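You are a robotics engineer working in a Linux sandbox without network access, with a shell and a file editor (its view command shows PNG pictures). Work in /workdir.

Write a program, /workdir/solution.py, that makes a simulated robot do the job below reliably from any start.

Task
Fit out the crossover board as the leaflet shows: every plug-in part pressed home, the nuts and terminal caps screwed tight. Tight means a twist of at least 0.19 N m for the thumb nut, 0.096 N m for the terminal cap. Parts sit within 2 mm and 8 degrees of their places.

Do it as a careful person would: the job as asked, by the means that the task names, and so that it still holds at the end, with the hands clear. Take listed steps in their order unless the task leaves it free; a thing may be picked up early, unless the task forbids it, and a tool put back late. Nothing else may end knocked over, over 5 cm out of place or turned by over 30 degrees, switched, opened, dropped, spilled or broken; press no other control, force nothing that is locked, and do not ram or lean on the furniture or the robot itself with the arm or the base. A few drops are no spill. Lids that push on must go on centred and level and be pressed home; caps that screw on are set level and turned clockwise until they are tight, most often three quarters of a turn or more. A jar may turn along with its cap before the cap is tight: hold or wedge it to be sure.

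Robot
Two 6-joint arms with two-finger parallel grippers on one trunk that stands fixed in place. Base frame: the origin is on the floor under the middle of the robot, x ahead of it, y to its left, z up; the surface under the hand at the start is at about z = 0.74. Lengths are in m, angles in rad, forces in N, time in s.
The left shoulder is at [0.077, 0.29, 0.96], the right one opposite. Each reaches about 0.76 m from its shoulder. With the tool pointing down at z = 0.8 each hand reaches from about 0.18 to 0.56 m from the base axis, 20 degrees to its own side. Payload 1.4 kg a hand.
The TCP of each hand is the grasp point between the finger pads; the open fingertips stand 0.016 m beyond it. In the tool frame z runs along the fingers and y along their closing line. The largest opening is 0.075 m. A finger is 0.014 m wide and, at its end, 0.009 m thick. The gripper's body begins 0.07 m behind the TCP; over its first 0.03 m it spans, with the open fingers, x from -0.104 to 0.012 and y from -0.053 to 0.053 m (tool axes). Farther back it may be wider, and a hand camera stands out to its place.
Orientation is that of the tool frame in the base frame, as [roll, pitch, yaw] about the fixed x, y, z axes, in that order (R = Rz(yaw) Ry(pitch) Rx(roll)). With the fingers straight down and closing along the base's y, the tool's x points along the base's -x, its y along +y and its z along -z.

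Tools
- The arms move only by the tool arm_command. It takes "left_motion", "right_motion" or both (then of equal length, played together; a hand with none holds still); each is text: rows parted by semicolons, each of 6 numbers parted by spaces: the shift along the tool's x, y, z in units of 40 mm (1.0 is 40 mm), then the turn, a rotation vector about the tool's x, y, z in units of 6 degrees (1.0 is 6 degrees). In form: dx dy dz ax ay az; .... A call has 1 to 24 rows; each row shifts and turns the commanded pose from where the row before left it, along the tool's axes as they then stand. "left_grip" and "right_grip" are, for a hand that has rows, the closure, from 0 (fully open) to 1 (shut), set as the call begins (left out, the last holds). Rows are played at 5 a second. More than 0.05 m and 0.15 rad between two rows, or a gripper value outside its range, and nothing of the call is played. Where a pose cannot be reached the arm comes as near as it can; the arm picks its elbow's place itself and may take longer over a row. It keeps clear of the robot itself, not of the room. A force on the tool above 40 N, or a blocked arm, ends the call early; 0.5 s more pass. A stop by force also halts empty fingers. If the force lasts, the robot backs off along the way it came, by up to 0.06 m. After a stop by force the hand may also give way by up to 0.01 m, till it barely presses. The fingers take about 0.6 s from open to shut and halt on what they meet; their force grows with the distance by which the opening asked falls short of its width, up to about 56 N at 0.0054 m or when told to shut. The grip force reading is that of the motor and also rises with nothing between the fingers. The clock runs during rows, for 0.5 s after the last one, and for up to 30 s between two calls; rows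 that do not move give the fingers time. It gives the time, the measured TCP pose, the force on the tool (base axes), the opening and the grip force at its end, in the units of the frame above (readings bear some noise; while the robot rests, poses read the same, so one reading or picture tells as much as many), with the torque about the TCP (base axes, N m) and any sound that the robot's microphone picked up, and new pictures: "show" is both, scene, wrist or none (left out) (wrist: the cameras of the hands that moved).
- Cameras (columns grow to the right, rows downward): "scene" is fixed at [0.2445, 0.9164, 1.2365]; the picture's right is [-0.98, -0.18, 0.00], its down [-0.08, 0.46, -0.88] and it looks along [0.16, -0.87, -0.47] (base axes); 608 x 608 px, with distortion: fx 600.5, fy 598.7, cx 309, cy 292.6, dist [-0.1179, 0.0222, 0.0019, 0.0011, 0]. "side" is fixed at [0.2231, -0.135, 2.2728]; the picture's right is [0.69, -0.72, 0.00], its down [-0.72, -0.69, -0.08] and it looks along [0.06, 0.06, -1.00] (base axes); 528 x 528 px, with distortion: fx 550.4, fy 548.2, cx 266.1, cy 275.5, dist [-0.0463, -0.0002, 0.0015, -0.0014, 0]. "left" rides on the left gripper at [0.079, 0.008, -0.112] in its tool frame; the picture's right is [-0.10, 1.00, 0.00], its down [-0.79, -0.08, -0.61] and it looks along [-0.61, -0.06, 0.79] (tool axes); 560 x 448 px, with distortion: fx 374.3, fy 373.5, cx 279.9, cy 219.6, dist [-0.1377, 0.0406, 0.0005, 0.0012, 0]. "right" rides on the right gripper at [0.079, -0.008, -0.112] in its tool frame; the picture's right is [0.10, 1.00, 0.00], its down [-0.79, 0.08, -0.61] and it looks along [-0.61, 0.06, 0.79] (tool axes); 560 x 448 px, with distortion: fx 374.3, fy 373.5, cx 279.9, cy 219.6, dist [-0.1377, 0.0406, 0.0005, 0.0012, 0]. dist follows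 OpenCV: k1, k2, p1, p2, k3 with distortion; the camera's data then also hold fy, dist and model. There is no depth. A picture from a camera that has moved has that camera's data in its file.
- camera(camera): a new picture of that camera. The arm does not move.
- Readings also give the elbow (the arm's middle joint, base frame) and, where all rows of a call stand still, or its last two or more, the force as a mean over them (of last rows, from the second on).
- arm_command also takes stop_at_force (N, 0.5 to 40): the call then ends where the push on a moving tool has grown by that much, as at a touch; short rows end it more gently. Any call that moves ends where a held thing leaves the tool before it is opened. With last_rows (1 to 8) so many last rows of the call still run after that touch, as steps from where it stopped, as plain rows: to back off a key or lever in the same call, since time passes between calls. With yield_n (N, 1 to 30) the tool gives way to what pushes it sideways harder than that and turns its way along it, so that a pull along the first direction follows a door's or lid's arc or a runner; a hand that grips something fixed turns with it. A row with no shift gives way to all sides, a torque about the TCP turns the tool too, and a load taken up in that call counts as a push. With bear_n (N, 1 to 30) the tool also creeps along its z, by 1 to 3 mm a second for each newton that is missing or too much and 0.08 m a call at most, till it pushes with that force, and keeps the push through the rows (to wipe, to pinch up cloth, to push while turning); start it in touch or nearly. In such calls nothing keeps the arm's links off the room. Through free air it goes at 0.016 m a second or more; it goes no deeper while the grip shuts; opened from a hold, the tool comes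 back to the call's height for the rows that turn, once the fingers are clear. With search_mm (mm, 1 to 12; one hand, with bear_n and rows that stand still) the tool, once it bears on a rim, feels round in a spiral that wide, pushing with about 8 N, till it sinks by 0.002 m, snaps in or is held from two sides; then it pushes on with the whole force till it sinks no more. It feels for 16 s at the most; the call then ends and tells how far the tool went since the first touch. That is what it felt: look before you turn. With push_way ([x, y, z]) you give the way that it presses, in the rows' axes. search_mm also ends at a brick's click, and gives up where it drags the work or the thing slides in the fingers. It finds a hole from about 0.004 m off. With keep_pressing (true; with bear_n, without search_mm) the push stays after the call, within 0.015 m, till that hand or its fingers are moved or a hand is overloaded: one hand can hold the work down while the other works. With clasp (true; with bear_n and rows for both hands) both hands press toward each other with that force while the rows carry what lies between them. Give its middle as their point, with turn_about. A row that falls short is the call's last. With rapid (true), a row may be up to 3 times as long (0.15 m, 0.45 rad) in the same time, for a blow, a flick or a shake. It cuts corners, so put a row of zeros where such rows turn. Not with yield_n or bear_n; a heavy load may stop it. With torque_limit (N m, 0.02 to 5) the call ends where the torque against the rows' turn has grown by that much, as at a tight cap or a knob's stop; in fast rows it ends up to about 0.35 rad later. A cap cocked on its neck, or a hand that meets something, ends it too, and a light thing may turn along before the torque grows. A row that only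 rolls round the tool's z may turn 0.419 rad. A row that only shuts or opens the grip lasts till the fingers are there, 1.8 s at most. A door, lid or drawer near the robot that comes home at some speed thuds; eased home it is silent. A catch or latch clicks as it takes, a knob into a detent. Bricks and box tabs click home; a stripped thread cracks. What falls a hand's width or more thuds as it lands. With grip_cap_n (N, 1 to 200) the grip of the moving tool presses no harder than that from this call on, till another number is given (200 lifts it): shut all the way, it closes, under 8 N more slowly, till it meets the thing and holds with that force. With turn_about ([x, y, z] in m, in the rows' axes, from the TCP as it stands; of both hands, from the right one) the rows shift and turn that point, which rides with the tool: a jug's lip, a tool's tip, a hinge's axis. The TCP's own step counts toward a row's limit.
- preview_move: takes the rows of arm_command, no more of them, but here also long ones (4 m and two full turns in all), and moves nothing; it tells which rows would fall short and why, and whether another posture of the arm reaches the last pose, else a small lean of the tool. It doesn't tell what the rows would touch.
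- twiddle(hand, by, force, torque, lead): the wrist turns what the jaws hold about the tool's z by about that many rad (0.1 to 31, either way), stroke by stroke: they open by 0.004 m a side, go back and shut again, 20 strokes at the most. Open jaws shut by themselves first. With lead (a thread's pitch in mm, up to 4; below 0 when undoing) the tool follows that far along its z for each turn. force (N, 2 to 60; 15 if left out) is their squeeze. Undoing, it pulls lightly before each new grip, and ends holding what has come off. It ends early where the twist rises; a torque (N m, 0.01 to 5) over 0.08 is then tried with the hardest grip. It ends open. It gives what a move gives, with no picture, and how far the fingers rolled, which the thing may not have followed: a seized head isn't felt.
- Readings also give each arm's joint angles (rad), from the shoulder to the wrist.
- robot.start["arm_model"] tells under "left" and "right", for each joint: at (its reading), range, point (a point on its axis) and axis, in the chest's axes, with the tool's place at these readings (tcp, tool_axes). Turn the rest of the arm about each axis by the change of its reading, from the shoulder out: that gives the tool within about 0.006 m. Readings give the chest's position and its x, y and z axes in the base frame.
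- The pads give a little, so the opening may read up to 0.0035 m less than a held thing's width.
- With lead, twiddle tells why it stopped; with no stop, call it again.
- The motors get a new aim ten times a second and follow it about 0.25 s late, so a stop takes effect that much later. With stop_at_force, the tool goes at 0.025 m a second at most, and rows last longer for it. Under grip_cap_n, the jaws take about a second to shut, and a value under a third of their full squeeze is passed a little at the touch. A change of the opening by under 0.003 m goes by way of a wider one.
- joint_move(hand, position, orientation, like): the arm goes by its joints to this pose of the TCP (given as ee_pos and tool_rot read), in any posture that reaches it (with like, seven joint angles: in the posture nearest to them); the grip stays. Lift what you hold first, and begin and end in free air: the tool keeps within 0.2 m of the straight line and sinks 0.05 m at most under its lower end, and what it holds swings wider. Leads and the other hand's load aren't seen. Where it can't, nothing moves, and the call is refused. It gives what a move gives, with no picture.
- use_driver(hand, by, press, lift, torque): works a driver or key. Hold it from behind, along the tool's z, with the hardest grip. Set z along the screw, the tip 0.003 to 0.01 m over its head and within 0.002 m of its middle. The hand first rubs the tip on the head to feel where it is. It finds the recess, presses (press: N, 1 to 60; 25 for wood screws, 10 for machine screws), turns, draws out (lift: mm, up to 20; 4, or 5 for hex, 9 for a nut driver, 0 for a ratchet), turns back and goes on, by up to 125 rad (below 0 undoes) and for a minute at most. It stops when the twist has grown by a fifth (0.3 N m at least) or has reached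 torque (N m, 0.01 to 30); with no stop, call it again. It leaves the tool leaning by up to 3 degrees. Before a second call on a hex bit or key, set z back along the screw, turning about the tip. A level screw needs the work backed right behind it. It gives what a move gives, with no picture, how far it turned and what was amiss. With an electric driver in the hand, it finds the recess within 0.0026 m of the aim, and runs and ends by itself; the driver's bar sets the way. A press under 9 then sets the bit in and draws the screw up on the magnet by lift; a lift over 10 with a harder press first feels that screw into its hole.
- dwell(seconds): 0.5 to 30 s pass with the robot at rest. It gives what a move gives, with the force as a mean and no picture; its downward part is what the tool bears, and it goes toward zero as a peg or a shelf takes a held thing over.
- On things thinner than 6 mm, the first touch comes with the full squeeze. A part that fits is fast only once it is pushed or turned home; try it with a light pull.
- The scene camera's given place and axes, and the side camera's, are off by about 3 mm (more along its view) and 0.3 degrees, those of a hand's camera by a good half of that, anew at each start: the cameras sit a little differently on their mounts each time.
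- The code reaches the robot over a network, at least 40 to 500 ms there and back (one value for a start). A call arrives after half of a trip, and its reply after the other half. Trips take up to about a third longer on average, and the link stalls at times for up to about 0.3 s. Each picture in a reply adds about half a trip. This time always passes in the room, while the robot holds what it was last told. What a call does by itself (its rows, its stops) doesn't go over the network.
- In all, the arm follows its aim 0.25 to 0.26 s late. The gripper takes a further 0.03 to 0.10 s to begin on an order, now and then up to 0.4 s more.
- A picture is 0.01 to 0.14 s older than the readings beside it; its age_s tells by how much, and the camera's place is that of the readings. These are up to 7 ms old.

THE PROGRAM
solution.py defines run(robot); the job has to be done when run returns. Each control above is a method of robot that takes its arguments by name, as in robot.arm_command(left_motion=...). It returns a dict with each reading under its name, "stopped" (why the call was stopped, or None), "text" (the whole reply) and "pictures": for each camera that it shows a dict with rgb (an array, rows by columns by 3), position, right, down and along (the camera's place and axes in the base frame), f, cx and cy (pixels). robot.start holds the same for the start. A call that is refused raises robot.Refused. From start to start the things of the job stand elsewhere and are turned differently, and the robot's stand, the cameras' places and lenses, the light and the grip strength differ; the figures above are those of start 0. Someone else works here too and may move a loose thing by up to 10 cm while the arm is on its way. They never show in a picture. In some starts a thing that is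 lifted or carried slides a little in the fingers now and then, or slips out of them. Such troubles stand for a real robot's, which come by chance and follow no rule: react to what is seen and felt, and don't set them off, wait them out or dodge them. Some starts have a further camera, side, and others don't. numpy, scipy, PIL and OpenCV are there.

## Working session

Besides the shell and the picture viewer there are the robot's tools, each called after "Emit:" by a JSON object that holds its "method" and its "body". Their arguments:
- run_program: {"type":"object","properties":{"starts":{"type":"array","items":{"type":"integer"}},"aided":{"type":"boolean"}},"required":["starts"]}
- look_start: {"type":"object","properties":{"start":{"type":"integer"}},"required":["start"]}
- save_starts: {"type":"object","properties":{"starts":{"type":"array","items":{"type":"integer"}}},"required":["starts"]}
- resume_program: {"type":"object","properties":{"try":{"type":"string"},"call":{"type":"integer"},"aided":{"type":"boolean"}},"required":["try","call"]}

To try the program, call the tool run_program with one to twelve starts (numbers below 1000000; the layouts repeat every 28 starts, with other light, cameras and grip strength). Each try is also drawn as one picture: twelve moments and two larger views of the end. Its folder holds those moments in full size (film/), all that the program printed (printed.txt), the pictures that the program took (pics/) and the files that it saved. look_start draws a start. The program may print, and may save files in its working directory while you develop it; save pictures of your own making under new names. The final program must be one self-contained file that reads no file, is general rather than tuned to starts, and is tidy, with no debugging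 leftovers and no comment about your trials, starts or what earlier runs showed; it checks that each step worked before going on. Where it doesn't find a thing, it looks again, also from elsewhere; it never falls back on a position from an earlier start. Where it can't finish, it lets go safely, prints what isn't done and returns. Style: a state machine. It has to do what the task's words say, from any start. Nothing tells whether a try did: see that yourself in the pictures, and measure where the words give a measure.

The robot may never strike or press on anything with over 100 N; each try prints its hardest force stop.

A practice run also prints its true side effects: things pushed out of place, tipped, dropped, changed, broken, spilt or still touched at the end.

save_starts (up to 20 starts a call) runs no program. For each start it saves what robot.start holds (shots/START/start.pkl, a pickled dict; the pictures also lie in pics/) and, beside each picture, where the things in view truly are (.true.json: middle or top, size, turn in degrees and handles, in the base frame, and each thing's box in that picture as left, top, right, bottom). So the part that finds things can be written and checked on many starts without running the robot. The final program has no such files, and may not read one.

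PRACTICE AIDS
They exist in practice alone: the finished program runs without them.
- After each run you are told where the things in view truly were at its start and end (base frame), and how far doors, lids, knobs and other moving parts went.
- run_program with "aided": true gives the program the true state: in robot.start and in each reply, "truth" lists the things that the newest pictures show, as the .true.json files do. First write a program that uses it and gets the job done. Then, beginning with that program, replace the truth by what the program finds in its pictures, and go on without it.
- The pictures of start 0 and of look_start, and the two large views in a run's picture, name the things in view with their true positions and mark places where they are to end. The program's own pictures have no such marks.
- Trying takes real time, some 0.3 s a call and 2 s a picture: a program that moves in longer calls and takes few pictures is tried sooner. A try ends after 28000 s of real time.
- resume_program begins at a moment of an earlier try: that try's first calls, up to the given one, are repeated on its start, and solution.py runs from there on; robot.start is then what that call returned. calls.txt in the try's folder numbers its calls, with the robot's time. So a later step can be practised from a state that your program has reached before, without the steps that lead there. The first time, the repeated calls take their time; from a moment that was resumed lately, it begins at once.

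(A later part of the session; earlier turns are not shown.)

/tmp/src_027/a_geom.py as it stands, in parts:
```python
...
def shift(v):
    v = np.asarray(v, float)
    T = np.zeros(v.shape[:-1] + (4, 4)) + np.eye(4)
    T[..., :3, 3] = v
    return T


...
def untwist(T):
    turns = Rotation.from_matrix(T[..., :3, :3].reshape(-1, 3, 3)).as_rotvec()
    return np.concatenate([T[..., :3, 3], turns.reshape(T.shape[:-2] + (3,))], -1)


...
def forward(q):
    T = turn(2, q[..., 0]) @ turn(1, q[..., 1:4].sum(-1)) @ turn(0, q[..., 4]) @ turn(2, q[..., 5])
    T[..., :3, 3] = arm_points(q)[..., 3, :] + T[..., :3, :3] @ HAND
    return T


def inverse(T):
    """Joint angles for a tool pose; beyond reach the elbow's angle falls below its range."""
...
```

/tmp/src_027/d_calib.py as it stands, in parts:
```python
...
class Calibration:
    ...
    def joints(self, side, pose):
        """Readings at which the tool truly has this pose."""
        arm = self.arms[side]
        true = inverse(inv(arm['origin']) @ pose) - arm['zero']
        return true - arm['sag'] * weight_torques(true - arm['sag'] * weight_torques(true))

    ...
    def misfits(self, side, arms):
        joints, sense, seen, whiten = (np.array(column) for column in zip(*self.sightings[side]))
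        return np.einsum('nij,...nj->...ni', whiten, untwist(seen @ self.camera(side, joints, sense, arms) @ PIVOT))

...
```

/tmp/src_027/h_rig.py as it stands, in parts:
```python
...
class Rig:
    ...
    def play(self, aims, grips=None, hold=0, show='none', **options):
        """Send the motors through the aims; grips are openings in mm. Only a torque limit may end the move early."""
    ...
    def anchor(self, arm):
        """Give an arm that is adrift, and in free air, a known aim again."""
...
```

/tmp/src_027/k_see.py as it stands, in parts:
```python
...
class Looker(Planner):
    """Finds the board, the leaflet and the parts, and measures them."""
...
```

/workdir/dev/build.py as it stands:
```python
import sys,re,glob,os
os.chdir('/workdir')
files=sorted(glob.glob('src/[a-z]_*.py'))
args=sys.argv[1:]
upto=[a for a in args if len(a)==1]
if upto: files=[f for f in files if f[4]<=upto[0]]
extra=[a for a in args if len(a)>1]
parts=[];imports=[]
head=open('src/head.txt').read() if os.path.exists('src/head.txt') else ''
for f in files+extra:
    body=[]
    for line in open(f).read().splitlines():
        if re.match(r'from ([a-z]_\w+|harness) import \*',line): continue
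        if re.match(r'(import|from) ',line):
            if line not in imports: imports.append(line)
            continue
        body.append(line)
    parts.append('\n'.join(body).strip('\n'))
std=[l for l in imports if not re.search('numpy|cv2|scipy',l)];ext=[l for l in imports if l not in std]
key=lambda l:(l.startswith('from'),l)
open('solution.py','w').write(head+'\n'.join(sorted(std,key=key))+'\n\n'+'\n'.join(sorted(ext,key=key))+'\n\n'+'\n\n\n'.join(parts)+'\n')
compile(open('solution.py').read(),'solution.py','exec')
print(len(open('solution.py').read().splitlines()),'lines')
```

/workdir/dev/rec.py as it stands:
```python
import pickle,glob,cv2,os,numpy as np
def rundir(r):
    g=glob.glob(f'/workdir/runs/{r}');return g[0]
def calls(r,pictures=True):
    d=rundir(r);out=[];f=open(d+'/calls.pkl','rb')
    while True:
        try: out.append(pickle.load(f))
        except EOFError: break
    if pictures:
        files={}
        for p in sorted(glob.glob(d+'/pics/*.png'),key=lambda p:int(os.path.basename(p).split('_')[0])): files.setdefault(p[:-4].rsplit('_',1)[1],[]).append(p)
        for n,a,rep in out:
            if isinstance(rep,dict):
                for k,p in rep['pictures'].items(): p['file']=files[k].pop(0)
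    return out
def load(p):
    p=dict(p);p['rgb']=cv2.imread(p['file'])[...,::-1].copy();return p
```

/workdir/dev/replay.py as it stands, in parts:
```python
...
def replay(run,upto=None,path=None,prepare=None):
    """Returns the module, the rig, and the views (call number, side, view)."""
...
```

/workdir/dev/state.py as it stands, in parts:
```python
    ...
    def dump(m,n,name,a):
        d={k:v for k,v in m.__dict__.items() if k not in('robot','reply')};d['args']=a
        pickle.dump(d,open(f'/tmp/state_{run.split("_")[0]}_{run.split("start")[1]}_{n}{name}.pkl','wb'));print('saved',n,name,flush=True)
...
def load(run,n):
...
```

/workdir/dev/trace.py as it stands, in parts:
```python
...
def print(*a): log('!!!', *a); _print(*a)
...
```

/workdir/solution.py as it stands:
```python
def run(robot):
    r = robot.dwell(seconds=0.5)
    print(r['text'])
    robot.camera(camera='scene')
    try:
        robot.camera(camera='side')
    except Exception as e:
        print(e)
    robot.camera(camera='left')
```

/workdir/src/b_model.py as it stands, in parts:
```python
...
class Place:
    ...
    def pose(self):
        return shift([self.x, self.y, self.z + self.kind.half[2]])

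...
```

View /tmp/a.png

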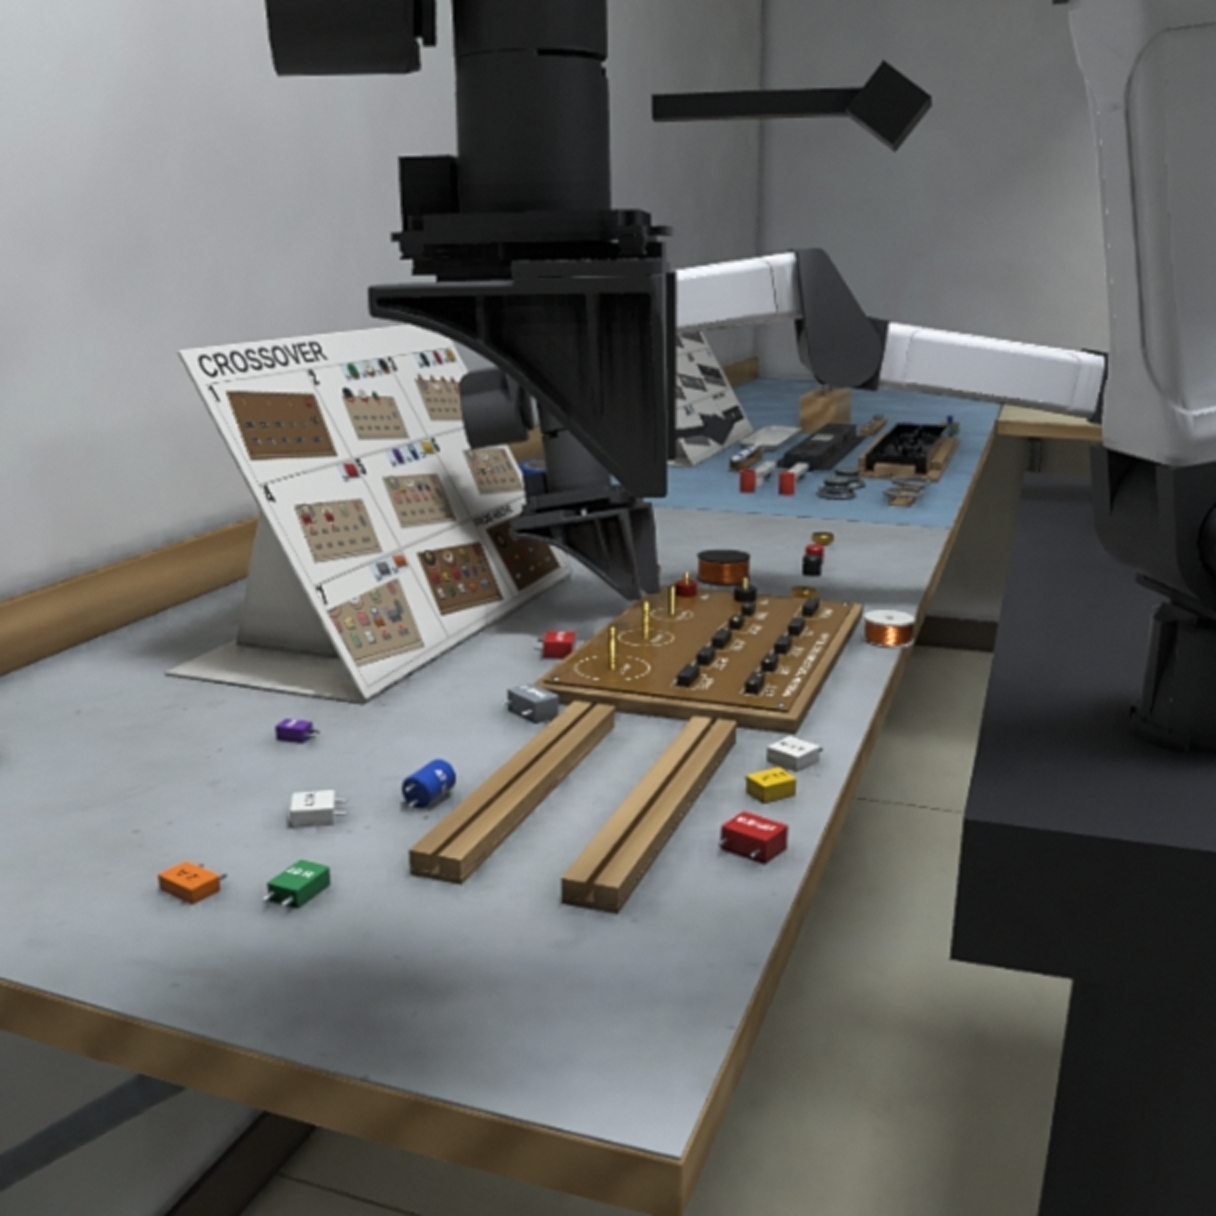

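```bash
cd /workdir; python -c "
import cv2,glob,numpy as np
a=cv2.imread('runs/029_start6/pics/083_side.png');cv2.imwrite('/tmp/a.png',cv2.resize(a[100:430,100:430],None,fx=3,fy=3,interpolation=cv2.INTER_CUBIC))"
cat > /tmp/exp.py <<'E'
def run(robot):
    np.set_printoptions(precision=2, suppress=True, linewidth=200)
    robot.start = robot.dwell(seconds=0.5) | {'pictures': {}}
    rig = Rig(robot)
    arm = rig.arms[1]
    arm.adrift = True
    rig.anchor(arm)
    def go(q):
        q = np.array(q, float)
        n = int(np.abs(q - arm.aim).max() / 0.06) + 1
        r = rig.play({arm: np.linspace(arm.aim, q, n + 1)[1:]}, hold=1)
        print(q, arm.joints, np.round((arm.aim - arm.joints) * 1e3), r['right_wrist_force'], r['right_wrist_torque'])
    q = arm.joints.copy()
    for base in ([0.36, 0.9, 0.8, 0, -0.21, 0.26], [0.36, 0.9, 0.8, 0, 0.21, 0.26], [0.36, 0.9, 0.8, 0, -0.21, -0.5], [0.36, 0.4, 1.3, 0, -0.21, 0.26]):
        for p in (1.0, 1.15, 1.25, 1.35, 1.45):
            go(np.array(base) + np.array([0, 0, 0, p, 0, 0]))
        print()
E
python dev/build.py h /tmp/exp.py
```

```text
1414 lines
```

View /tmp/a.png

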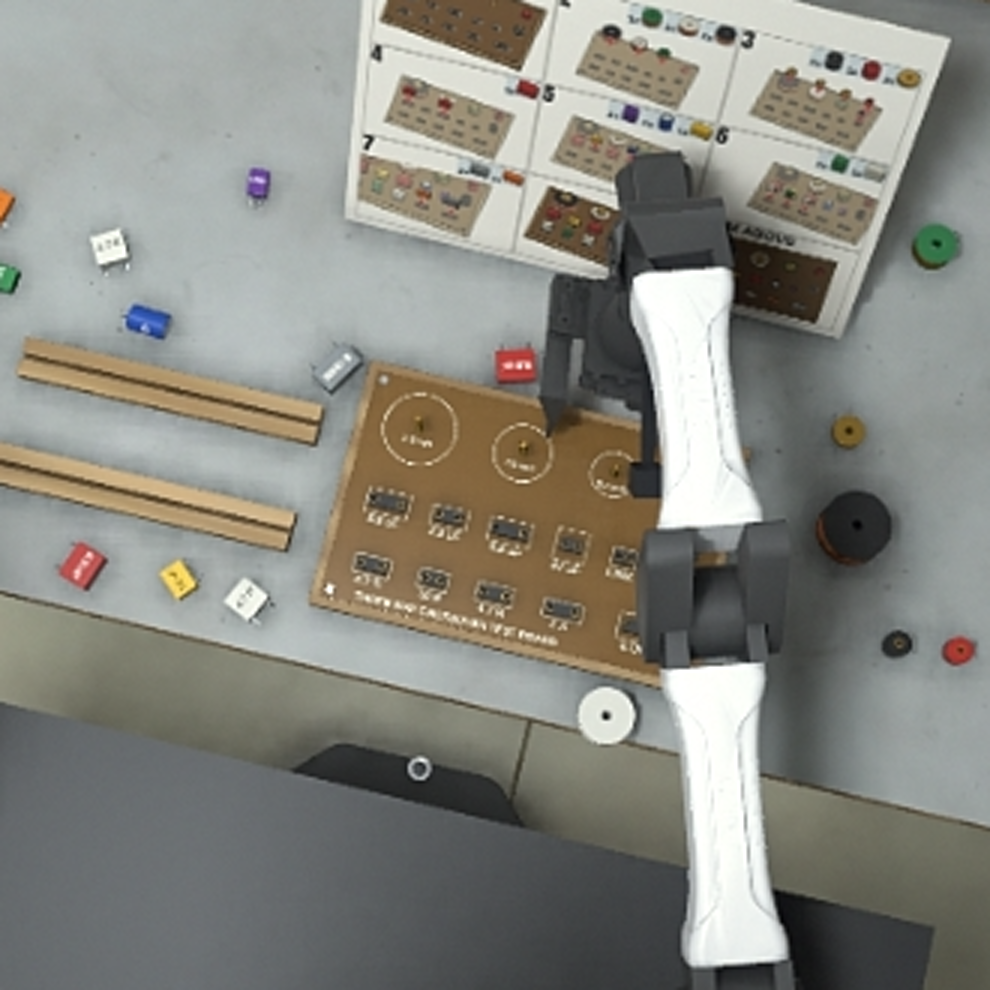

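Emit:
{"method": "resume_program", "body": {"try": "028_start6", "call": 60}}

```text
start 6: the program ran to its end; ended at 166 s after 22 calls; force stops 0; side effects: none; picture: runs/030_start6/film.png
truly, at the start (base frame, m): large coil middle [0.458, -0.332, 0.753], turned -93.0 degrees; medium coil middle [0.265, -0.172, 0.751], turned -29.0 degrees; small coil middle [0.706, -0.35, 0.749], turned -54.0 degrees; film capacitor middle [0.529, -0.037, 0.748], turned 106.0 degrees; box capacitor middle [0.295, 0.18, 0.746], turned -132.0 degrees; film capacitor middle [0.286, 0.264, 0.748], turned -19.0 degrees; can capacitor middle [0.493, 0.266, 0.751], turned -5.0 degrees; cement resistor middle [0.543, 0.309, 0.746], turned 121.0 degrees; power resistor middle [0.502, 0.398, 0.746], turned -4.0 degrees; cement resistor middle [0.288, 0.122, 0.746], turned 155.0 degrees; tweeter fuse middle [0.559, 0.41, 0.745], turned 166.0 degrees; link plug middle [0.625, 0.206, 0.746], turned 95.0 degrees; load plug middle [0.492, 0.106, 0.749], turned -31.0 degrees; thumb nut middle [0.361, -0.275, 0.746], turned 3.0 degrees; thumb nut middle [0.535, -0.312, 0.746], turned -10.0 degrees; thumb nut middle [0.388, -0.53, 0.746], turned 137.0 degrees
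truly, at the end (base frame, m): large coil middle [0.458, -0.332, 0.753], turned -93.0 degrees; medium coil middle [0.265, -0.172, 0.751], turned -29.0 degrees; small coil middle [0.706, -0.35, 0.749], turned -54.0 degrees; film capacitor middle [0.529, -0.037, 0.748], turned 106.0 degrees; box capacitor middle [0.295, 0.18, 0.746], turned -132.0 degrees; film capacitor middle [0.286, 0.264, 0.748], turned -19.0 degrees; can capacitor middle [0.493, 0.266, 0.751], turned -5.0 degrees; cement resistor middle [0.543, 0.309, 0.746], turned 121.0 degrees; power resistor middle [0.502, 0.398, 0.746], turned -4.0 degrees; cement resistor middle [0.288, 0.122, 0.746], turned 155.0 degrees; tweeter fuse middle [0.559, 0.41, 0.745], turned 166.0 degrees; link plug middle [0.625, 0.206, 0.746], turned 95.0 degrees; load plug middle [0.492, 0.106, 0.749], turned -31.0 degrees; thumb nut middle [0.361, -0.275, 0.746], turned 3.0 degrees; thumb nut middle [0.535, -0.312, 0.746], turned -10.0 degrees; thumb nut middle [0.388, -0.53, 0.746], turned 137.0 degrees
 1.25 -0.21  0.26] [ 0.36  0.9   0.79  1.2  -0.21  0.26] [ 0.  0.  6. 52.  2. -1.] [-5.7, -1.9, -1.2] [0.06, -0.25, 0.03]
[ 0.36  0.9   0.8   1.35 -0.21  0.26] [ 0.36  0.9   0.8   1.2  -0.21  0.26] [ -0.  -1.   2. 147.   2.   1.] [-4.4, -1.3, -2.2] [0.21, -0.55, 0.0]
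[ 0.36  0.9   0.8   1.45 -0.21  0.26] [ 0.36  0.9   0.8   1.21 -0.21  0.26] [  1.  -4.   2. 242.   4.   3.] [-5.7, -1.7, -5.3] [0.34, -0.9, 0.0]

[0.36 0.9  0.8  1.   0.21 0.26] [0.36 0.91 0.77 1.02 0.21 0.26] [  3. -11.  27. -16.   3.  -1.] [5.9, 2.0, 0.6] [-0.03, 0.04, -0.06]
[0.36 0.9  0.8  1.15 0.21 0.26] [0.36 0.91 0.79 1.15 0.21 0.26] [-2. -7.  9. -2.  3. -2.] [7.2, 3.0, 2.1] [-0.01, 0.02, -0.01]
[0.36 0.9  0.8  1.25 0.21 0.26] [0.36 0.91 0.78 1.22 0.21 0.26] [ 1. -6. 17. 27.  4. -2.] [0.6, 0.1, 0.1] [0.05, -0.13, 0.0]
[0.36 0.9  0.8  1.35 0.21 0.26] [0.36 0.9  0.8  1.23 0.21 0.26] [ -1.  -4.   1. 124.   1.  -3.] [-1.5, -0.7, -1.4] [0.16, -0.39, 0.02]
[0.36 0.9  0.8  1.45 0.21 0.26] [0.36 0.9  0.79 1.23 0.21 0.26] [ -4.  -4.   6. 218.   4.  -4.] [3.8, 0.4, -1.6] [0.3, -0.66, 0.03]

[ 0.36  0.9   0.8   1.   -0.21 -0.5 ] [ 0.36  0.9   0.82  0.99 -0.2  -0.49] [  2.   3. -20.   9.  -6.  -6.] [-6.5, -2.6, -1.8] [-0.03, -0.01, -0.01]
[ 0.36  0.9   0.8   1.15 -0.21 -0.5 ] [ 0.36  0.89  0.82  1.14 -0.21 -0.5 ] [ -0.   6. -15.   7.  -3.  -0.] [-2.2, -1.7, -1.0] [0.0, -0.04, 0.0]
[ 0.36  0.9   0.8   1.25 -0.21 -0.5 ] [ 0.36  0.89  0.81  1.21 -0.21 -0.5 ] [ -0.   5. -14.  41.   2.  -0.] [-2.1, -0.6, -0.2] [0.05, -0.14, -0.01]
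[ 0.36  0.9   0.8   1.35 -0.21 -0.5 ] [ 0.36  0.89  0.81  1.21 -0.21 -0.5 ] [  1.   9. -10. 138.   2.   0.] [1.7, 1.2, 0.3] [0.18, -0.41, 0.02]
[ 0.36  0.9   0.8   1.45 -0.21 -0.5 ] [ 0.36  0.9   0.81  1.21 -0.21 -0.5 ] [ -0.   5.  -6. 242.   5.  -1.] [1.8, 1.1, -3.5] [0.27, -0.8, -0.03]

[ 0.36  0.4   1.3   1.   -0.21  0.26] [ 0.36  0.41  1.29  1.01 -0.21  0.26] [ -3.  -8.   9. -14.  -4.   4.] [2.1, 1.5, 0.6] [-0.05, 0.01, 0.0]
[ 0.36  0.4   1.3   1.15 -0.21  0.26] [ 0.36  0.4   1.3   1.14 -0.21  0.26] [-2.  2. -5.  6.  2. -2.] [2.4, 0.6, 0.8] [0.01, -0.02, 0.01]
[ 0.36  0.4   1.3   1.25 -0.21  0.26] [ 0.36  0.4   1.3   1.25 -0.21  0.26] [-1.  3. -4.  1.  2. -4.] [-0.9, -0.3, -0.4] [0.01, -0.07, -0.01]
[ 0.36  0.4   1.3   1.35 -0.21  0.26] [ 0.36  0.4   1.3   1.35 -0.21  0.27] [-4.  2. -1.  0.  3. -5.] [0.7, -0.1, 0.1] [0.0, -0.01, 0.02]
[ 0.36  0.4   1.3   1.45 -0.21  0.26] [ 0.36  0.4   1.3   1.36 -0.21  0.26] [-3.  2. -2. 95.  4. -4.] [0.3, 0.2, -0.8] [0.09, -0.32, 0.01]
```

```bash
cd /workdir; cat dev/state.py dev/replay.py dev/build.py
```

```text
"""Replay a run and pickle the rig's state (at calls, or on entering methods) so it can be loaded under the current sources."""
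import sys,pickle,io,copy
sys.path[:0]=['/workdir/dev','/workdir/src']
def save(run,uptos,methods=()):
    import replay as RP
    def prepare(S,R):
        def hook(cls,name,always):
            old=getattr(cls,name)
            def new(self,*a,**k):
                if always or R.n in uptos: dump(self,R.n,name*always,a if always else ())
                return old(self,*a,**k)
            setattr(cls,name,new)
        hook(S.Rig,'call',False);hook(S.Mover,'picture',False)
        for name in methods: hook(S.Fitter,name,True)
    def dump(m,n,name,a):
        d={k:v for k,v in m.__dict__.items() if k not in('robot','reply')};d['args']=a
        pickle.dump(d,open(f'/tmp/state_{run.split("_")[0]}_{run.split("start")[1]}_{n}{name}.pkl','wb'));print('saved',n,name,flush=True)
    RP.replay(run,max(uptos),prepare=prepare)
def load(run,n):
    import n_main as N, replay as RP,os
    class U(pickle.Unpickler):
        def find_class(s,mod,name): return getattr(N,name) if mod=='sol' else super().find_class(mod,name)
    f=f'/tmp/state_{run.split("_")[0]}_{run.split("start")[1]}_{n}.pkl'
    d=U(open(f if os.path.exists(f) else f'/tmp/state_{run[:3]}_{n}.pkl','rb')).load()
    m=N.Fitter.__new__(N.Fitter);m.__dict__.update(d);m.robot=RP.Replay(run) if os.path.exists(f'/workdir/runs/{run}/pics') else None
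    def fix(x):
        if isinstance(x,N.Place): return next(q for q in N.PLACES if (q.x,q.y,q.z)==(x.x,x.y,x.z))
        if isinstance(x,N.Kind): return next(k for k in N.KINDS if k.name==x.name)
        if isinstance(x,N.Part): x.kind=fix(x.kind);x.place=fix(x.place)
        return x
    for p in m.parts+m.spares: fix(p)
    m.args=[fix(a) for a in d.get('args',())]
    return m
if __name__=='__main__': save(sys.argv[1],[int(a) for a in sys.argv[2:] if a.isdigit()],[a for a in sys.argv[2:] if not a.isdigit()])
import sys,os,importlib.util,tempfile
sys.path.insert(0,'/workdir/dev')
from rec import calls,load
import numpy as np
class Done(BaseException): pass
class Replay:
    class Refused(Exception): pass
    def __init__(s,run,upto=None):
        s.C=calls(run);s.n=0;s.upto=upto or len(s.C)-1;s.start=s.full(0)
    def full(s,n):
        r=dict(s.C[n][2]);r['pictures']={k:load(p) for k,p in r['pictures'].items()};return r
    def __getattr__(s,name):
        def call(**a):
            if s.n>=s.upto: raise Done()
            s.n+=1
            if s.C[s.n][0]!=name: print('DIVERGED at',s.n,s.C[s.n][0],name);raise Done()
            if isinstance(s.C[s.n][2],str): raise s.Refused(s.C[s.n][2])
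            return s.full(s.n)
        return call
def module(path):
    spec=importlib.util.spec_from_file_location('sol',path);S=importlib.util.module_from_spec(spec);sys.modules['sol']=S;spec.loader.exec_module(S);return S
def replay(run,upto=None,path=None,prepare=None):
    """Returns the module, the rig, and the views (call number, side, view)."""
    d=f'/workdir/runs/{run}';S=module(path or d+'/solution.py');R=Replay(run,upto);rigs=[];views=[]
    init,view=S.Rig.__init__,S.Rig.view
    def init2(self,*a): rigs.append(self);init(self,*a)
    def view2(self,arm,p): v=view(self,arm,p);v.file=p['file'];views.append((R.n,arm.side,v));return v
    S.Rig.__init__,S.Rig.view=init2,view2
    if prepare: prepare(S,R)
    here=os.getcwd();os.makedirs('/tmp/replay',exist_ok=True);os.chdir('/tmp/replay')
    try: S.run(R)
    except Done: pass
    os.chdir(here);return S,rigs[0],views
import sys,re,glob,os
os.chdir('/workdir')
files=sorted(glob.glob('src/[a-z]_*.py'))
args=sys.argv[1:]
upto=[a for a in args if len(a)==1]
if upto: files=[f for f in files if f[4]<=upto[0]]
extra=[a for a in args if len(a)>1]
parts=[];imports=[]
head=open('src/head.txt').read() if os.path.exists('src/head.txt') else ''
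for f in files+extra:
    body=[]
    for line in open(f).read().splitlines():
        if re.match(r'from ([a-z]_\w+|harness) import \*',line): continue
        if re.match(r'(import|from) ',line):
            if line not in imports: imports.append(line)
            continue
        body.append(line)
    parts.append('\n'.join(body).strip('\n'))
std=[l for l in imports if not re.search('numpy|cv2|scipy',l)];ext=[l for l in imports if l not in std]
key=lambda l:(l.startswith('from'),l)
open('solution.py','w').write(head+'\n'.join(sorted(std,key=key))+'\n\n'+'\n'.join(sorted(ext,key=key))+'\n\n'+'\n\n\n'.join(parts)+'\n')
compile(open('solution.py').read(),'solution.py','exec')
print(len(open('solution.py').read().splitlines()),'lines')
```

```bash
cd /workdir; time python dev/state.py 028_start6 158 230; cat > dev/t75.py <<'E'
import sys;sys.path[:0]=['/workdir/dev','/workdir/src']
import state
from n_main import *
np.set_printoptions(precision=2,suppress=True,linewidth=200)
m=state.load(sys.argv[1],int(sys.argv[2]));c=m.calibration
v=c.USUAL+c.state*c.SPREAD
print(v[:3],v[3]/DEG)
for side,w,s in zip(SIDES,(v[4:34],v[34:]),(c.state[4:34],c.state[34:])):
    print(side,'base',w[:3],w[3:6]/DEG,'zero',w[6:12]/DEG,'sag',w[12:18]/DEG,'lash',w[18:24]/DEG,'mount',w[24:27],w[27:]/DEG)
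    print(' z',s)
    e=c.misfits(side,c.arms);print(len(e),np.sqrt((e**2).mean(1)))
E
python dev/t75.py 028_start6 158
```

```text
FIND_BOARD: an arm has been held up on its way
FIND_BOARD: an arm has been held up on its way
FIND_BOARD: an arm has been held up on its way
FIND_BOARD: an arm has been held up on its way
FIND_BOARD: an arm has been held up on its way
saved 158 
saved 158 
EXAMINE: the hands cannot meet
[370.91 -92.98 761.06] -3.0453758213703312
left base [-1.69  2.61  1.87] [-0.14 -1.   -0.18] zero [-2.93  0.1   0.06  1.77 -0.33  2.9 ] sag [ 0.    0.06 -0.    0.59  0.77  0.  ] lash [-0.13 -0.04 -0.01 -0.03 -0.04 -0.05] mount [ 0.87 -0.98 -0.55] [-0.27 -0.01 -0.02]
 z [-0.84  1.31  0.93 -0.45 -3.35 -0.61 -2.44  0.08  0.05  0.59 -0.11  0.97  0.   -0.4  -2.04 -0.36  0.89  0.   -0.69  0.07  0.73  0.28 -0.11 -0.22  0.73 -0.82 -0.27 -1.33 -0.07 -0.09]
42 [0.49 0.86 0.52 1.33 0.34 0.59 0.49 0.32 0.65 1.11 0.47 0.95 0.99 0.62 0.6  1.82 0.4  0.8  0.69 0.49 0.68 0.83 0.65 0.77 0.45 0.76 0.44 0.66 0.48 1.33 0.68 1.55 1.07 1.13 1.28 1.09 0.86 0.62 0.4
 0.63 0.24 0.52]
right base [ 1.73 -2.52 -3.13] [-0.32  0.1  -0.19] zero [-3.02 -1.25  0.7   9.59 -2.6  -1.85] sag [0.   0.07 0.09 0.22 0.98 0.  ] lash [-0.22 -0.06 -0.08 -0.02 -0.03 -0.01] mount [0.98 0.91 2.42] [-0.15 -0.15 -0.02]
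 z [ 0.86 -1.26 -1.57 -1.06  0.34 -0.63 -2.52 -1.04  0.58  3.2  -0.87 -0.62  0.   -0.27 -1.09 -1.6   1.61  0.   -3.04 -0.44 -1.05  0.61  0.34  0.77  0.81  0.76  1.21 -0.77 -0.73 -0.11]
34 [1.02 1.54 1.72 0.88 0.48 1.5  0.96 2.6  2.56 1.22 1.68 2.88 4.33 1.02 2.55 0.52 1.58 2.02 2.89 1.67 0.76 1.39 1.97 3.5  1.3  1.53 0.95 1.33 1.69 1.56 1.19 1.18 0.94 0.67]
real	0m26.340s
user	0m25.711s
sys	0m1.066s
```

```bash
cd /workdir; cat > dev/t76.py <<'E'
import sys;sys.path[:0]=['/workdir/dev','/workdir/src']
import state
from rec import calls
from n_main import *
np.set_printoptions(precision=2,suppress=True,linewidth=200)
run=sys.argv[1]
m=state.load(run,int(sys.argv[2]));c=m.calibration
C=calls(run,False);T=C[0][2]['truth'];print([ (t['name'],t['centre']) for t in T if 'board' in t['name']])
base=c.arms['base']
print(len(m.parts))
import pickle
E
python dev/t76.py 028_start6 158; python - <<'E'
import sys;sys.path[:0]=['/workdir/dev','/workdir/src']
from rec import calls
C=calls('028_start6',False)
for t in C[0][2]['truth']: print({k:v for k,v in t.items() if k!='box'})
E
```

```text
[]
0
{'name': 'large coil', 'centre': [0.458, -0.332, 0.753], 'size': [0.056, 0.056, 0.026], 'yaw': -93.0, 'tilt': 0, 'foot_top_z': [0.74, 0.766]}
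{'name': 'medium coil', 'centre': [0.265, -0.172, 0.751], 'size': [0.044, 0.044, 0.022], 'yaw': -29.0, 'tilt': 0, 'foot_top_z': [0.74, 0.762]}
{'name': 'small coil', 'centre': [0.706, -0.35, 0.749], 'size': [0.034, 0.034, 0.018], 'yaw': -54.0, 'tilt': 0, 'foot_top_z': [0.74, 0.758]}
{'name': 'film capacitor', 'centre': [0.529, -0.037, 0.748], 'size': [0.031, 0.016, 0.033], 'yaw': 106.0, 'tilt': 90, 'foot_top_z': [0.74, 0.756]}
{'name': 'box capacitor', 'centre': [0.295, 0.18, 0.746], 'size': [0.026, 0.013, 0.028], 'yaw': -132.0, 'tilt': 90, 'foot_top_z': [0.74, 0.753]}
{'name': 'film capacitor', 'centre': [0.286, 0.264, 0.748], 'size': [0.031, 0.016, 0.033], 'yaw': -19.0, 'tilt': 90, 'foot_top_z': [0.74, 0.756]}
{'name': 'can capacitor', 'centre': [0.493, 0.266, 0.751], 'size': [0.022, 0.022, 0.04], 'yaw': -5.0, 'tilt': 90, 'foot_top_z': [0.738, 0.764]}
{'name': 'cement resistor', 'centre': [0.543, 0.309, 0.746], 'size': [0.026, 0.012, 0.034], 'yaw': 121.0, 'tilt': 90, 'foot_top_z': [0.74, 0.752]}
{'name': 'power resistor', 'centre': [0.502, 0.398, 0.746], 'size': [0.02, 0.012, 0.038], 'yaw': -4.0, 'tilt': 90, 'foot_top_z': [0.74, 0.752]}
{'name': 'cement resistor', 'centre': [0.288, 0.122, 0.746], 'size': [0.026, 0.012, 0.034], 'yaw': 155.0, 'tilt': 90, 'foot_top_z': [0.74, 0.752]}
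{'name': 'tweeter fuse', 'centre': [0.559, 0.41, 0.745], 'size': [0.029, 0.01, 0.028], 'yaw': 166.0, 'tilt': 90, 'foot_top_z': [0.74, 0.75]}
{'name': 'link plug', 'centre': [0.625, 0.206, 0.746], 'size': [0.016, 0.012, 0.03], 'yaw': 95.0, 'tilt': 90, 'foot_top_z': [0.74, 0.752]}
{'name': 'load plug', 'centre': [0.492, 0.106, 0.749], 'size': [0.036, 0.018, 0.03], 'yaw': -31.0, 'tilt': 90, 'foot_top_z': [0.74, 0.758]}
{'name': 'thumb nut', 'centre': [0.361, -0.275, 0.746], 'size': [0.026, 0.026, 0.013], 'yaw': 3.0, 'tilt': 0, 'foot_top_z': [0.74, 0.753]}
{'name': 'thumb nut', 'centre': [0.535, -0.312, 0.746], 'size': [0.026, 0.026, 0.013], 'yaw': -10.0, 'tilt': 0, 'foot_top_z': [0.74, 0.753]}
{'name': 'thumb nut', 'centre': [0.388, -0.53, 0.746], 'size': [0.026, 0.026, 0.013], 'yaw': 137.0, 'tilt': 0, 'foot_top_z': [0.74, 0.753]}
```

```bash
cd /workdir; cat > dev/t76.py <<'E'
import sys;sys.path[:0]=['/workdir/dev','/workdir/src']
import state
from rec import calls
from n_main import *
np.set_printoptions(precision=1,suppress=True,linewidth=200)
run=sys.argv[1]
m=state.load(run,int(sys.argv[2]));c=m.calibration
B=shift([399,-82,756])
for side in SIDES:
    print(side)
    for joints,sense,seen,wh in c.sightings[side]:
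        true=B@inv(seen)@inv(PIVOT)@inv(c.arms[side]['mount'])
        read=ARM_BASE[side]@forward(joints)
        d=untwist(inv(read)@true)
        dq=inverse(inv(ARM_BASE[side])@true)-joints
        print(np.round(joints*100).astype(int),'dp base',(true-read)[:3,3],'rot base',read[:3,:3]@d[3:]/DEG,'rot tool',d[3:]/DEG,'dq',dq/DEG)
E
python dev/t76.py 028_start6 158
```

```text
left
[-46  36 151 106  24 -38] dp base [-1.2  2.  -2.2] rot base [ 1.7  0.2 -2.8] rot tool [-1.4  1.2  2.8] dq [-0.5  1.2 -1.5  1.8 -1.   2.7]
[ -66   79  126   88   29 -193] dp base [ 0.3  4.  -5.7] rot base [ 1.9 -0.1 -2.5] rot tool [-1.4 -1.5  2.4] dq [ 0.2  1.8 -2.7  2.8 -1.   3.1]
[ -50   74  152   75   28 -151] dp base [-2.   1.7 -3.6] rot base [ 1.5  0.3 -2.9] rot tool [-1.8 -0.6  2.7] dq [-0.2  1.5 -2.4  2.6 -0.8  2.9]
[ -56   61  180   33   28 -128] dp base [ 0.5  4.3 -6.6] rot base [ 2.3 -0.  -2.4] rot tool [-2.1 -0.2  2.5] dq [ 0.1  1.5 -2.1  2.6 -0.9  3.1]
[ -50   61  195   17   54 -186] dp base [-1.1  0.5 -6.1] rot base [ 1.8 -0.7 -2.3] rot tool [-1.4 -1.2  2.3] dq [-0.2  1.2 -1.8  2.5 -0.9  3.1]
[ -26   65  199   26   88 -180] dp base [-0.7 -2.4 -4.1] rot base [ 0.9 -1.1 -1.9] rot tool [-0.9 -0.9  1.9] dq [-0.5  1.  -1.6  1.7 -0.8  2.5]
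[-27  65 153  93  86 -97] dp base [ 0.3  0.9 -3.1] rot base [ 0.7 -0.9 -1.8] rot tool [-1.3 -0.1  1.7] dq [-0.1  1.2 -1.9  2.  -0.8  2.6]
[ -40   97  127   87   76 -116] dp base [ 0.8  1.7 -3.4] rot base [ 0.6 -0.7 -2.1] rot tool [-1.4 -0.2  1.8] dq [-0.   1.7 -3.1  2.9 -0.8  2.9]
[-56 115  81 111  74 -59] dp base [ 2.   3.7 -5.2] rot base [ 0.9 -0.6 -2.1] rot tool [-1.6  0.7  1.6] dq [ 0.1  3.2 -5.7  4.5 -1.   3.1]
[-61 122  54 139  20 -88] dp base [ 0.8  5.5 -2.5] rot base [ 1.2  0.4 -2.8] rot tool [-1.7  0.4  2.5] dq [  0.1   5.8 -11.2   6.9  -0.8   3. ]
[ -34  127   78  143   74 -104] dp base [-0.  -0.3 -1.3] rot base [-0.3 -0.6 -2.4] rot tool [-1.3 -0.1  2.1] dq [-0.3  3.  -5.8  3.9 -0.7  2.7]
[ -29  119  100  138  105 -125] dp base [-0.1 -2.2 -1.6] rot base [-0.3 -1.4 -1.8] rot tool [-0.9 -0.6  2. ] dq [-0.4  1.8 -3.5  2.5 -0.7  2.5]
[-11  60 131  98 -16  99] dp base [-0.3  0.6  0.2] rot base [ 1.2  2.3 -2.4] rot tool [1.5 1.3 2.9] dq [-0.2  1.5 -2.5  3.  -0.4  2.4]
[ -37   66  153   84   77 -100] dp base [ 0.2  1.5 -3.9] rot base [ 0.9 -0.8 -2.1] rot tool [-1.5 -0.1  1.9] dq [-0.1  1.3 -2.1  2.2 -0.9  2.9]
[ -76   59  176   28   15 -157] dp base [ 0.9  4.7 -8.2] rot base [ 2.8 -0.5 -2.4] rot tool [-2.  -0.9  2.9] dq [ 0.2  1.4 -1.8  2.4 -0.9  3.4]
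[ -93   55  164   62  -29 -191] dp base [ 1.3  6.5 -7.6] rot base [ 3.5  0.4 -2.7] rot tool [-1.7 -1.4  3.9] dq [ 0.4  1.5 -1.6  2.1 -0.7  3.7]
[ -81   36  203   28    2 -180] dp base [-0.4  3.9 -7.7] rot base [ 3.  -0.3 -2.5] rot tool [-1.7 -1.3  3.3] dq [ 0.   1.4 -1.4  2.  -0.9  3.3]
[ -56   38  234  -26   33 -174] dp base [ 0.2  1.1 -8.1] rot base [ 2.6 -0.6 -2.1] rot tool [-1.8 -1.   2.7] dq [-0.1  1.2 -1.7  2.4 -0.8  3.3]
[ -59   50  219  -25   44 -170] dp base [ 1.9  2.5 -8.4] rot base [ 2.5 -0.8 -1.7] rot tool [-1.7 -1.1  2.4] dq [ 0.2  1.1 -1.7  2.7 -0.8  3.4]
[ -28   60  176   64   90 -139] dp base [ 0.2 -0.1 -3.5] rot base [ 0.8 -1.  -1.7] rot tool [-1.1 -0.5  1.7] dq [-0.2  1.2 -1.8  2.  -0.8  2.7]
[ -40   72  188   16   92 -194] dp base [ 1.5  0.  -5.2] rot base [ 1.2 -1.2 -1.3] rot tool [-0.6 -1.3  1.5] dq [-0.   1.  -1.9  2.5 -1.   2.8]
[ -40   74  189   13   92 -185] dp base [-0.2 -1.6 -5.2] rot base [ 1.1 -1.1 -1.6] rot tool [-1.  -1.1  1.6] dq [-0.3  1.1 -1.9  2.6 -0.9  2.8]
[ -33   72  189   28   88 -188] dp base [-0.9 -1.9 -4.7] rot base [ 1.  -0.9 -1.8] rot tool [-1.  -1.1  1.8] dq [-0.4  1.1 -1.8  2.2 -0.9  2.7]
[ -82   58  168   39   13 -141] dp base [ 1.9  5.5 -8.2] rot base [ 2.8 -0.6 -2.3] rot tool [-2.2 -0.7  2.9] dq [ 0.2  1.5 -1.8  2.4 -1.   3.3]
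[ -93   87  122   78  -22 -173] dp base [ 1.6  6.3 -6.7] rot base [ 3.2  0.2 -2.6] rot tool [-1.8 -1.3  3.5] dq [ 0.3  1.9 -2.6  2.7 -1.   3.3]
[  -2   91  111  111   65 -179] dp base [-2.  -2.2 -2.2] rot base [ 0.4 -0.1 -2.4] rot tool [-1.2 -0.7  2. ] dq [-0.3  1.6 -2.7  2.5 -0.4  2.6]
[  -7   81  158  144   55 -116] dp base [ 1.1 -1.   2.7] rot base [-1.2 -0.5 -2.1] rot tool [-0.9 -0.1  2.4] dq [-0.4  0.9 -2.   1.7 -0.2  2.4]
[ 46  44 163  81   6 119] dp base [-0.3 -4.6 -1.8] rot base [-0.3  1.7 -2.5] rot tool [1.7 0.5 2.4] dq [-0.6  0.8 -0.9  2.  -0.   2. ]
[-45  70 135 107  67 -59] dp base [ 1.2  2.3 -3.1] rot base [ 0.9 -0.7 -2.2] rot tool [-1.5  0.5  1.9] dq [-0.1  1.5 -2.4  2.3 -1.1  2.7]
[-81  86 118  82  10 -50] dp base [ 2.6  6.2 -3.8] rot base [ 2.4 -0.1 -2.7] rot tool [-1.8  1.3  2.9] dq [ 0.1  1.8 -2.8  3.  -1.   3.2]
[-99  88 114  92 -23  42] dp base [ 5.5  5.2 -2.3] rot base [ 3.2  0.3 -2.5] rot tool [-0.   2.3  3.4] dq [ 0.3  2.1 -2.9  2.9 -1.   3.2]
[-110  106  105  110  -61   77] dp base [ 6.7  2.4 -1.3] rot base [ 3.5  1.  -2.1] rot tool [0.7 1.8 3.7] dq [ 0.5  2.1 -2.9  2.5 -0.8  3.1]
[-123  113   99  113  -88   50] dp base [ 7.8  1.  -0.2] rot base [ 4.3  0.6 -1.7] rot tool [-0.2  1.8  4.3] dq [ 0.6  2.3 -3.1  2.4 -1.2  3.5]
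[-120  131   65  137  -81   81] dp base [ 6.3 -1.  -0.9] rot base [ 4.   0.7 -2.1] rot tool [0.2 1.8 4.3] dq [ 0.3  4.  -6.7  4.3 -1.3  3.3]
[-46  56 161  77  64 -95] dp base [-0.2  2.1 -4.8] rot base [ 1.2 -0.7 -2.3] rot tool [-1.6  0.1  2.1] dq [-0.2  1.3 -1.7  2.  -1.   2.9]
[ -80   50  169   68  -12 -199] dp base [-1.2  2.9 -5.4] rot base [ 2.7  0.2 -3.1] rot tool [-1.2 -1.4  3.7] dq [-0.1  1.4 -1.6  1.9 -0.9  3.4]
[-80  73 145  50   2 -90] dp base [ 1.   5.3 -6.4] rot base [ 3.  -0.2 -2.5] rot tool [-2.2  0.6  3.2] dq [ 0.   1.6 -2.3  2.7 -0.9  3.3]
[-84  79 127  75  -7 -58] dp base [ 2.9  6.8 -4.2] rot base [ 2.8  0.2 -2.6] rot tool [-1.7  1.2  3.2] dq [ 0.3  1.7 -2.5  2.7 -0.7  3.3]
[-109   90  114   81  -34   39] dp base [ 6.2  5.5 -3.4] rot base [ 3.6 -0.1 -2.4] rot tool [-0.1  2.3  3.7] dq [ 0.4  2.  -2.5  2.6 -0.9  3.4]
[-27  49 158  63   1 166] dp base [ 0.2 -1.5 -2.7] rot base [ 2.1  1.3 -2.5] rot tool [1.9 0.3 2.9] dq [-0.3  1.3 -1.8  2.3 -0.6  2.6]
[-52  49 175  67 -23 157] dp base [ 2.2  0.1 -0.9] rot base [ 2.2  1.4 -2.5] rot tool [1.7 0.6 3.2] dq [-0.1  1.3 -1.9  2.2 -0.7  2.7]
[-39  40 174 102  21  88] dp base [ 2.   1.1 -0.1] rot base [ 1.   0.4 -2.8] rot tool [0.5 1.5 2.6] dq [-0.3  1.1 -1.5  1.6 -0.9  2.5]
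right
[ -1  46 178 100 -73  62] dp base [ 9.9 -5.7  7. ] rot base [2.3 8.4 0.6] rot tool [2.3 6.8 5. ] dq [ -1.3   8.6 -11.5  13.4  -1.6  -3. ]
[ 46  67 157  74 -28 100] dp base [  1.1 -24.9  -4.3] rot base [-2.3  9.7  1.5] rot tool [6.8 7.2 1.6] dq [ -3.6   7.8 -11.5  15.   -2.1  -5.2]
[ 51  82 131  98 -11  93] dp base [  0.6 -27.3  -0.5] rot base [-2.8  9.7  1.2] rot tool [ 6.5  7.8 -0.1] dq [ -3.6   8.4 -13.2  15.3  -1.7  -5. ]
[  9  38 179  88 -56  39] dp base [ 2.4 -8.7  1. ] rot base [1.2 9.1 1.2] rot tool [1.1 8.3 3.9] dq [ -1.9   8.6 -10.6  13.   -1.8  -3.7]
[ -7  61 179  82 -61  77] dp base [ 6.7 -1.2  7.1] rot base [2.8 8.5 1.1] rot tool [4.  7.  3.9] dq [ -0.5   8.  -12.3  14.4  -1.8  -2.4]
[-21  68 192  70 -83  64] dp base [13.8  1.6 10.4] rot base [3.8 7.8 0.7] rot tool [2.2 6.4 5.6] dq [  0.3   7.  -11.9  14.3  -2.   -1.3]
[ 11  49 219  18 -64 136] dp base [  5.3 -10.8  -8. ] rot base [0.8 9.1 1.3] rot tool [7.1 3.7 4.7] dq [ -2.4   7.2 -10.5  14.9  -2.3  -4.3]
[ 55  32 230 -12 -27 170] dp base [  5.7 -24.9 -26.6] rot base [-4.1  8.8  2.3] rot tool [9.9 1.  1.4] dq [-5.   6.2 -7.4 12.9 -4.3 -6.3]
[ 67   9 246  -8  -7 198] dp base [  8.2 -28.4 -34.7] rot base [-5.1  8.7  2.4] rot tool [10.2 -1.6 -0.3] dq [-6.8  7.  -5.3  9.2 -5.7 -7.3]
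[-10  43 177 106 -72  61] dp base [10.3 -2.9  7.8] rot base [2.9 8.1 0.5] rot tool [2.3 6.7 4.9] dq [ -0.7   8.5 -11.1  12.5  -1.7  -2.2]
[-17  76 187  73 -82  97] dp base [14.9  0.1 10.9] rot base [3.5 7.9 0.4] rot tool [4.1 5.2 5.5] dq [  0.    6.8 -12.2  14.9  -1.9  -1.5]
[ 28  90 141  96 -72  89] dp base [  9.4 -16.8   6.2] rot base [-0.3  9.1  0.4] rot tool [4.1 6.2 5.3] dq [ -2.8   9.2 -15.4  18.3  -1.3  -4.8]
[ 24 102 122 123 -65 104] dp base [  8.9 -12.8  12.4] rot base [0.2 9.  0.3] rot tool [5.5 5.7 4.4] dq [ -2.2  10.2 -18.4  19.3  -0.9  -4. ]
[ 15  51 166 103 -55  22] dp base [  3.9 -11.1   6.6] rot base [0.9 8.9 0.9] rot tool [-0.4  8.2  3.7] dq [ -2.2   8.5 -11.7  14.   -1.6  -4. ]
[ 48  67 154  70 -38 -21] dp base [ -1.3 -26.8  -6.3] rot base [-2.9  9.8  1.7] rot tool [-4.3  9.   2.6] dq [ -3.6   7.9 -11.5  15.8  -2.3  -5.4]
[ 63  72 155  92  21 -40] dp base [  4.7 -29.8   1. ] rot base [-4.  10.   1.1] rot tool [-6.3  8.2 -3.4] dq [-4.4  6.5 -9.4 12.3 -1.6 -5.8]
[ 87  72 156  88  43 -66] dp base [ 12.8 -36.   -4.4] rot base [-6.7  9.2  1. ] rot tool [-8.   5.9 -5.6] dq [-5.2  4.7 -5.8  9.4 -1.6 -7. ]
[ 101   73  173   77   62 -102] dp base [ 19.8 -36.5  -7. ] rot base [-8.2  8.5  0.8] rot tool [-8.9  2.2 -7.5] dq [-6.   3.2 -3.2  6.7 -1.3 -8.5]
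[121  72 171  62  75 -72] dp base [ 26.4 -39.6 -11.6] rot base [-10.3   6.9   1.1] rot tool [-7.6  4.3 -8.9] dq [-6.2  1.9 -0.   3.9 -2.4 -9.7]
[  9  51 160  52 -44 152] dp base [  1.5  -8.9 -21. ] rot base [0.2 9.6 2.1] rot tool [9.1 2.4 2.9] dq [ -1.7   8.9 -12.2  14.4  -2.4  -3.4]
[ -6  47 184  93 -75  47] dp base [10.2 -4.3  8. ] rot base [2.6 8.3 0.6] rot tool [1.3 6.9 5.2] dq [ -1.    8.4 -11.5  13.4  -1.7  -2.6]
[ 25  81 149  89 -58  96] dp base [  5.8 -15.9   4.3] rot base [-0.1  9.2  0.8] rot tool [5.3 6.4 4.2] dq [ -2.6   8.8 -14.5  17.1  -1.5  -4.4]
[ 47  83 133  83 -35  45] dp base [  0.6 -26.5  -2.3] rot base [-2.5  9.5  1.4] rot tool [2.  9.5 2.2] dq [ -3.4   8.7 -13.8  16.7  -2.   -5.1]
[ 58  94 109 110  -7   6] dp base [  0.  -30.8   0.5] rot base [-3.4  9.8  1.3] rot tool [-1.8 10.3 -0.6] dq [ -3.6   9.4 -15.4  16.6  -1.7  -5.1]
[  3  34 176 106 -59  24] dp base [ 4.8 -6.4  5. ] rot base [1.9 8.7 1. ] rot tool [-0.3  8.   3.9] dq [ -1.6   8.8 -10.5  12.3  -1.7  -3.4]
[ 22  31 197  54 -31  50] dp base [ -1.7 -14.9  -9.2] rot base [-0.2  9.9  1.8] rot tool [2.5 9.5 1.9] dq [-3.   8.3 -9.7 12.5 -2.7 -4.5]
[ 55  23 199  49 -14  37] dp base [  0.3 -29.  -15.8] rot base [-3.7  9.6  2.2] rot tool [ 1.3 10.4  0.2] dq [-4.9  7.1 -7.  11.2 -3.6 -6.3]
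[ 41  14 203  56 -11 -22] dp base [ -2.6 -20.  -15.9] rot base [-2.4  9.9  2.4] rot tool [-4.8  9.3 -0.5] dq [-3.9  7.8 -7.2 10.3 -3.3 -5.6]
[ 29   3 225  38 -22  42] dp base [ -2.6 -15.6 -18.1] rot base [-1.4  9.8  2.6] rot tool [ 1.7 10.1  0.6] dq [-3.6  8.7 -7.2  9.7 -3.4 -5.4]
[ 40   4 250  -3  -3 143] dp base [  1.  -20.4 -28.9] rot base [-2.8  9.7  2.4] rot tool [ 9.6  3.8 -1. ] dq [-5.2  8.3 -6.7  8.8 -4.5 -6.2]
[-49  26 170 108   3 -54] dp base [ 4.5 17.8 -3.3] rot base [6.7 7.9 1.5] rot tool [-7.1  7.5 -1.6] dq [ 1.9  8.5 -9.5 11.1 -2.3  0.5]
[  53   31  192  108   23 -133] dp base [  4.2 -23.6  -1.2] rot base [-2.9 10.3  0.8] rot tool [-10.2  -0.2  -3.5] dq [-4.9  6.7 -7.3  9.7 -0.8 -6.2]
[-57  19 178 130   5 -21] dp base [ 9.5 20.8  7. ] rot base [7.4 6.9 1.3] rot tool [-4.3  9.1 -2.1] dq [ 3.   7.9 -8.2 10.1 -3.   1.1]
[ 47  54 161 119 -55  41] dp base [  9.7 -20.9  10.4] rot base [-1.9  8.9  0.5] rot tool [1.2 8.2 3.8] dq [ -3.9   7.9 -10.6  14.5  -0.7  -5.6]
```

```bash
cd /workdir; ls -d runs/02[4-8]*/pics; cat > dev/sight.py <<'E'
import sys,pickle;sys.path[:0]=['/workdir/dev','/workdir/src']
import replay as RP
import numpy as np
for run in sys.argv[1:]:
    stock=[]
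    def prepare(S,R):
        old=S.Looker.take_stock
        def new(m,*a):
            old(m,*a)
            if not stock: stock.extend((p.kind.name,p.pose.copy(),bool(p.kind.pitch),p.rough) for p in m.parts); stock.append({s:len(v) for s,v in m.calibration.sightings.items()})
        S.Looker.take_stock=new
    S,rig,views=RP.replay(run,prepare=prepare)
    c=rig.calibration;st=rig.robot._robot.start
    pickle.dump(dict(sightings=c.sightings,seats=c.seats,stock=stock,truth=st.get('truth'),values=c.USUAL+c.state*c.SPREAD,start={k:v for k,v in st.items() if k!='pictures'}),open(f'/tmp/sight_{run}.pkl','wb'))
    print(run,{s:len(v) for s,v in c.sightings.items()},flush=True)
E
(python dev/sight.py 028_start23 028_start26 028_start3 027_start14 > /tmp/s1.txt 2>&1 &) ; timeout 560 python dev/sight.py 028_start6 028_start5 028_start8 027_start2; cat /tmp/s1.txt
```

```text
runs/025_start0/pics
runs/026_start0/pics
runs/027_start14/pics
runs/027_start2/pics
runs/027_start23/pics
runs/027_start26/pics
runs/027_start3/pics
runs/027_start5/pics
runs/028_start23/pics
runs/028_start26/pics
runs/028_start3/pics
runs/028_start5/pics
runs/028_start6/pics
runs/028_start8/pics
FIND_BOARD: an arm has been held up on its way
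FIND_BOARD: an arm has been held up on its way
FIND_BOARD: an arm has been held up on its way
FIND_BOARD: an arm has been held up on its way
FIND_BOARD: an arm has been held up on its way
EXAMINE: the hands cannot meet
028_start6 {'left': 45, 'right': 39}
EXAMINE: a move was stopped in row 7 (left hand): the held thing left the tool; the commanded pose is now the measured one
EXAMINE: the hands cannot meet
EXAMINE: the hands cannot meet
028_start5 {'left': 14, 'right': 15}
028_start8 {'left': 10, 'right': 14}
027_start2 {'left': 15, 'right': 22}
028_start23 {'left': 10, 'right': 16}
FIT: the can capacitor does not go in
028_start26 {'left': 23, 'right': 11}
028_start3 {'left': 9, 'right': 15}
027_start14 {'left': 20, 'right': 29}
```

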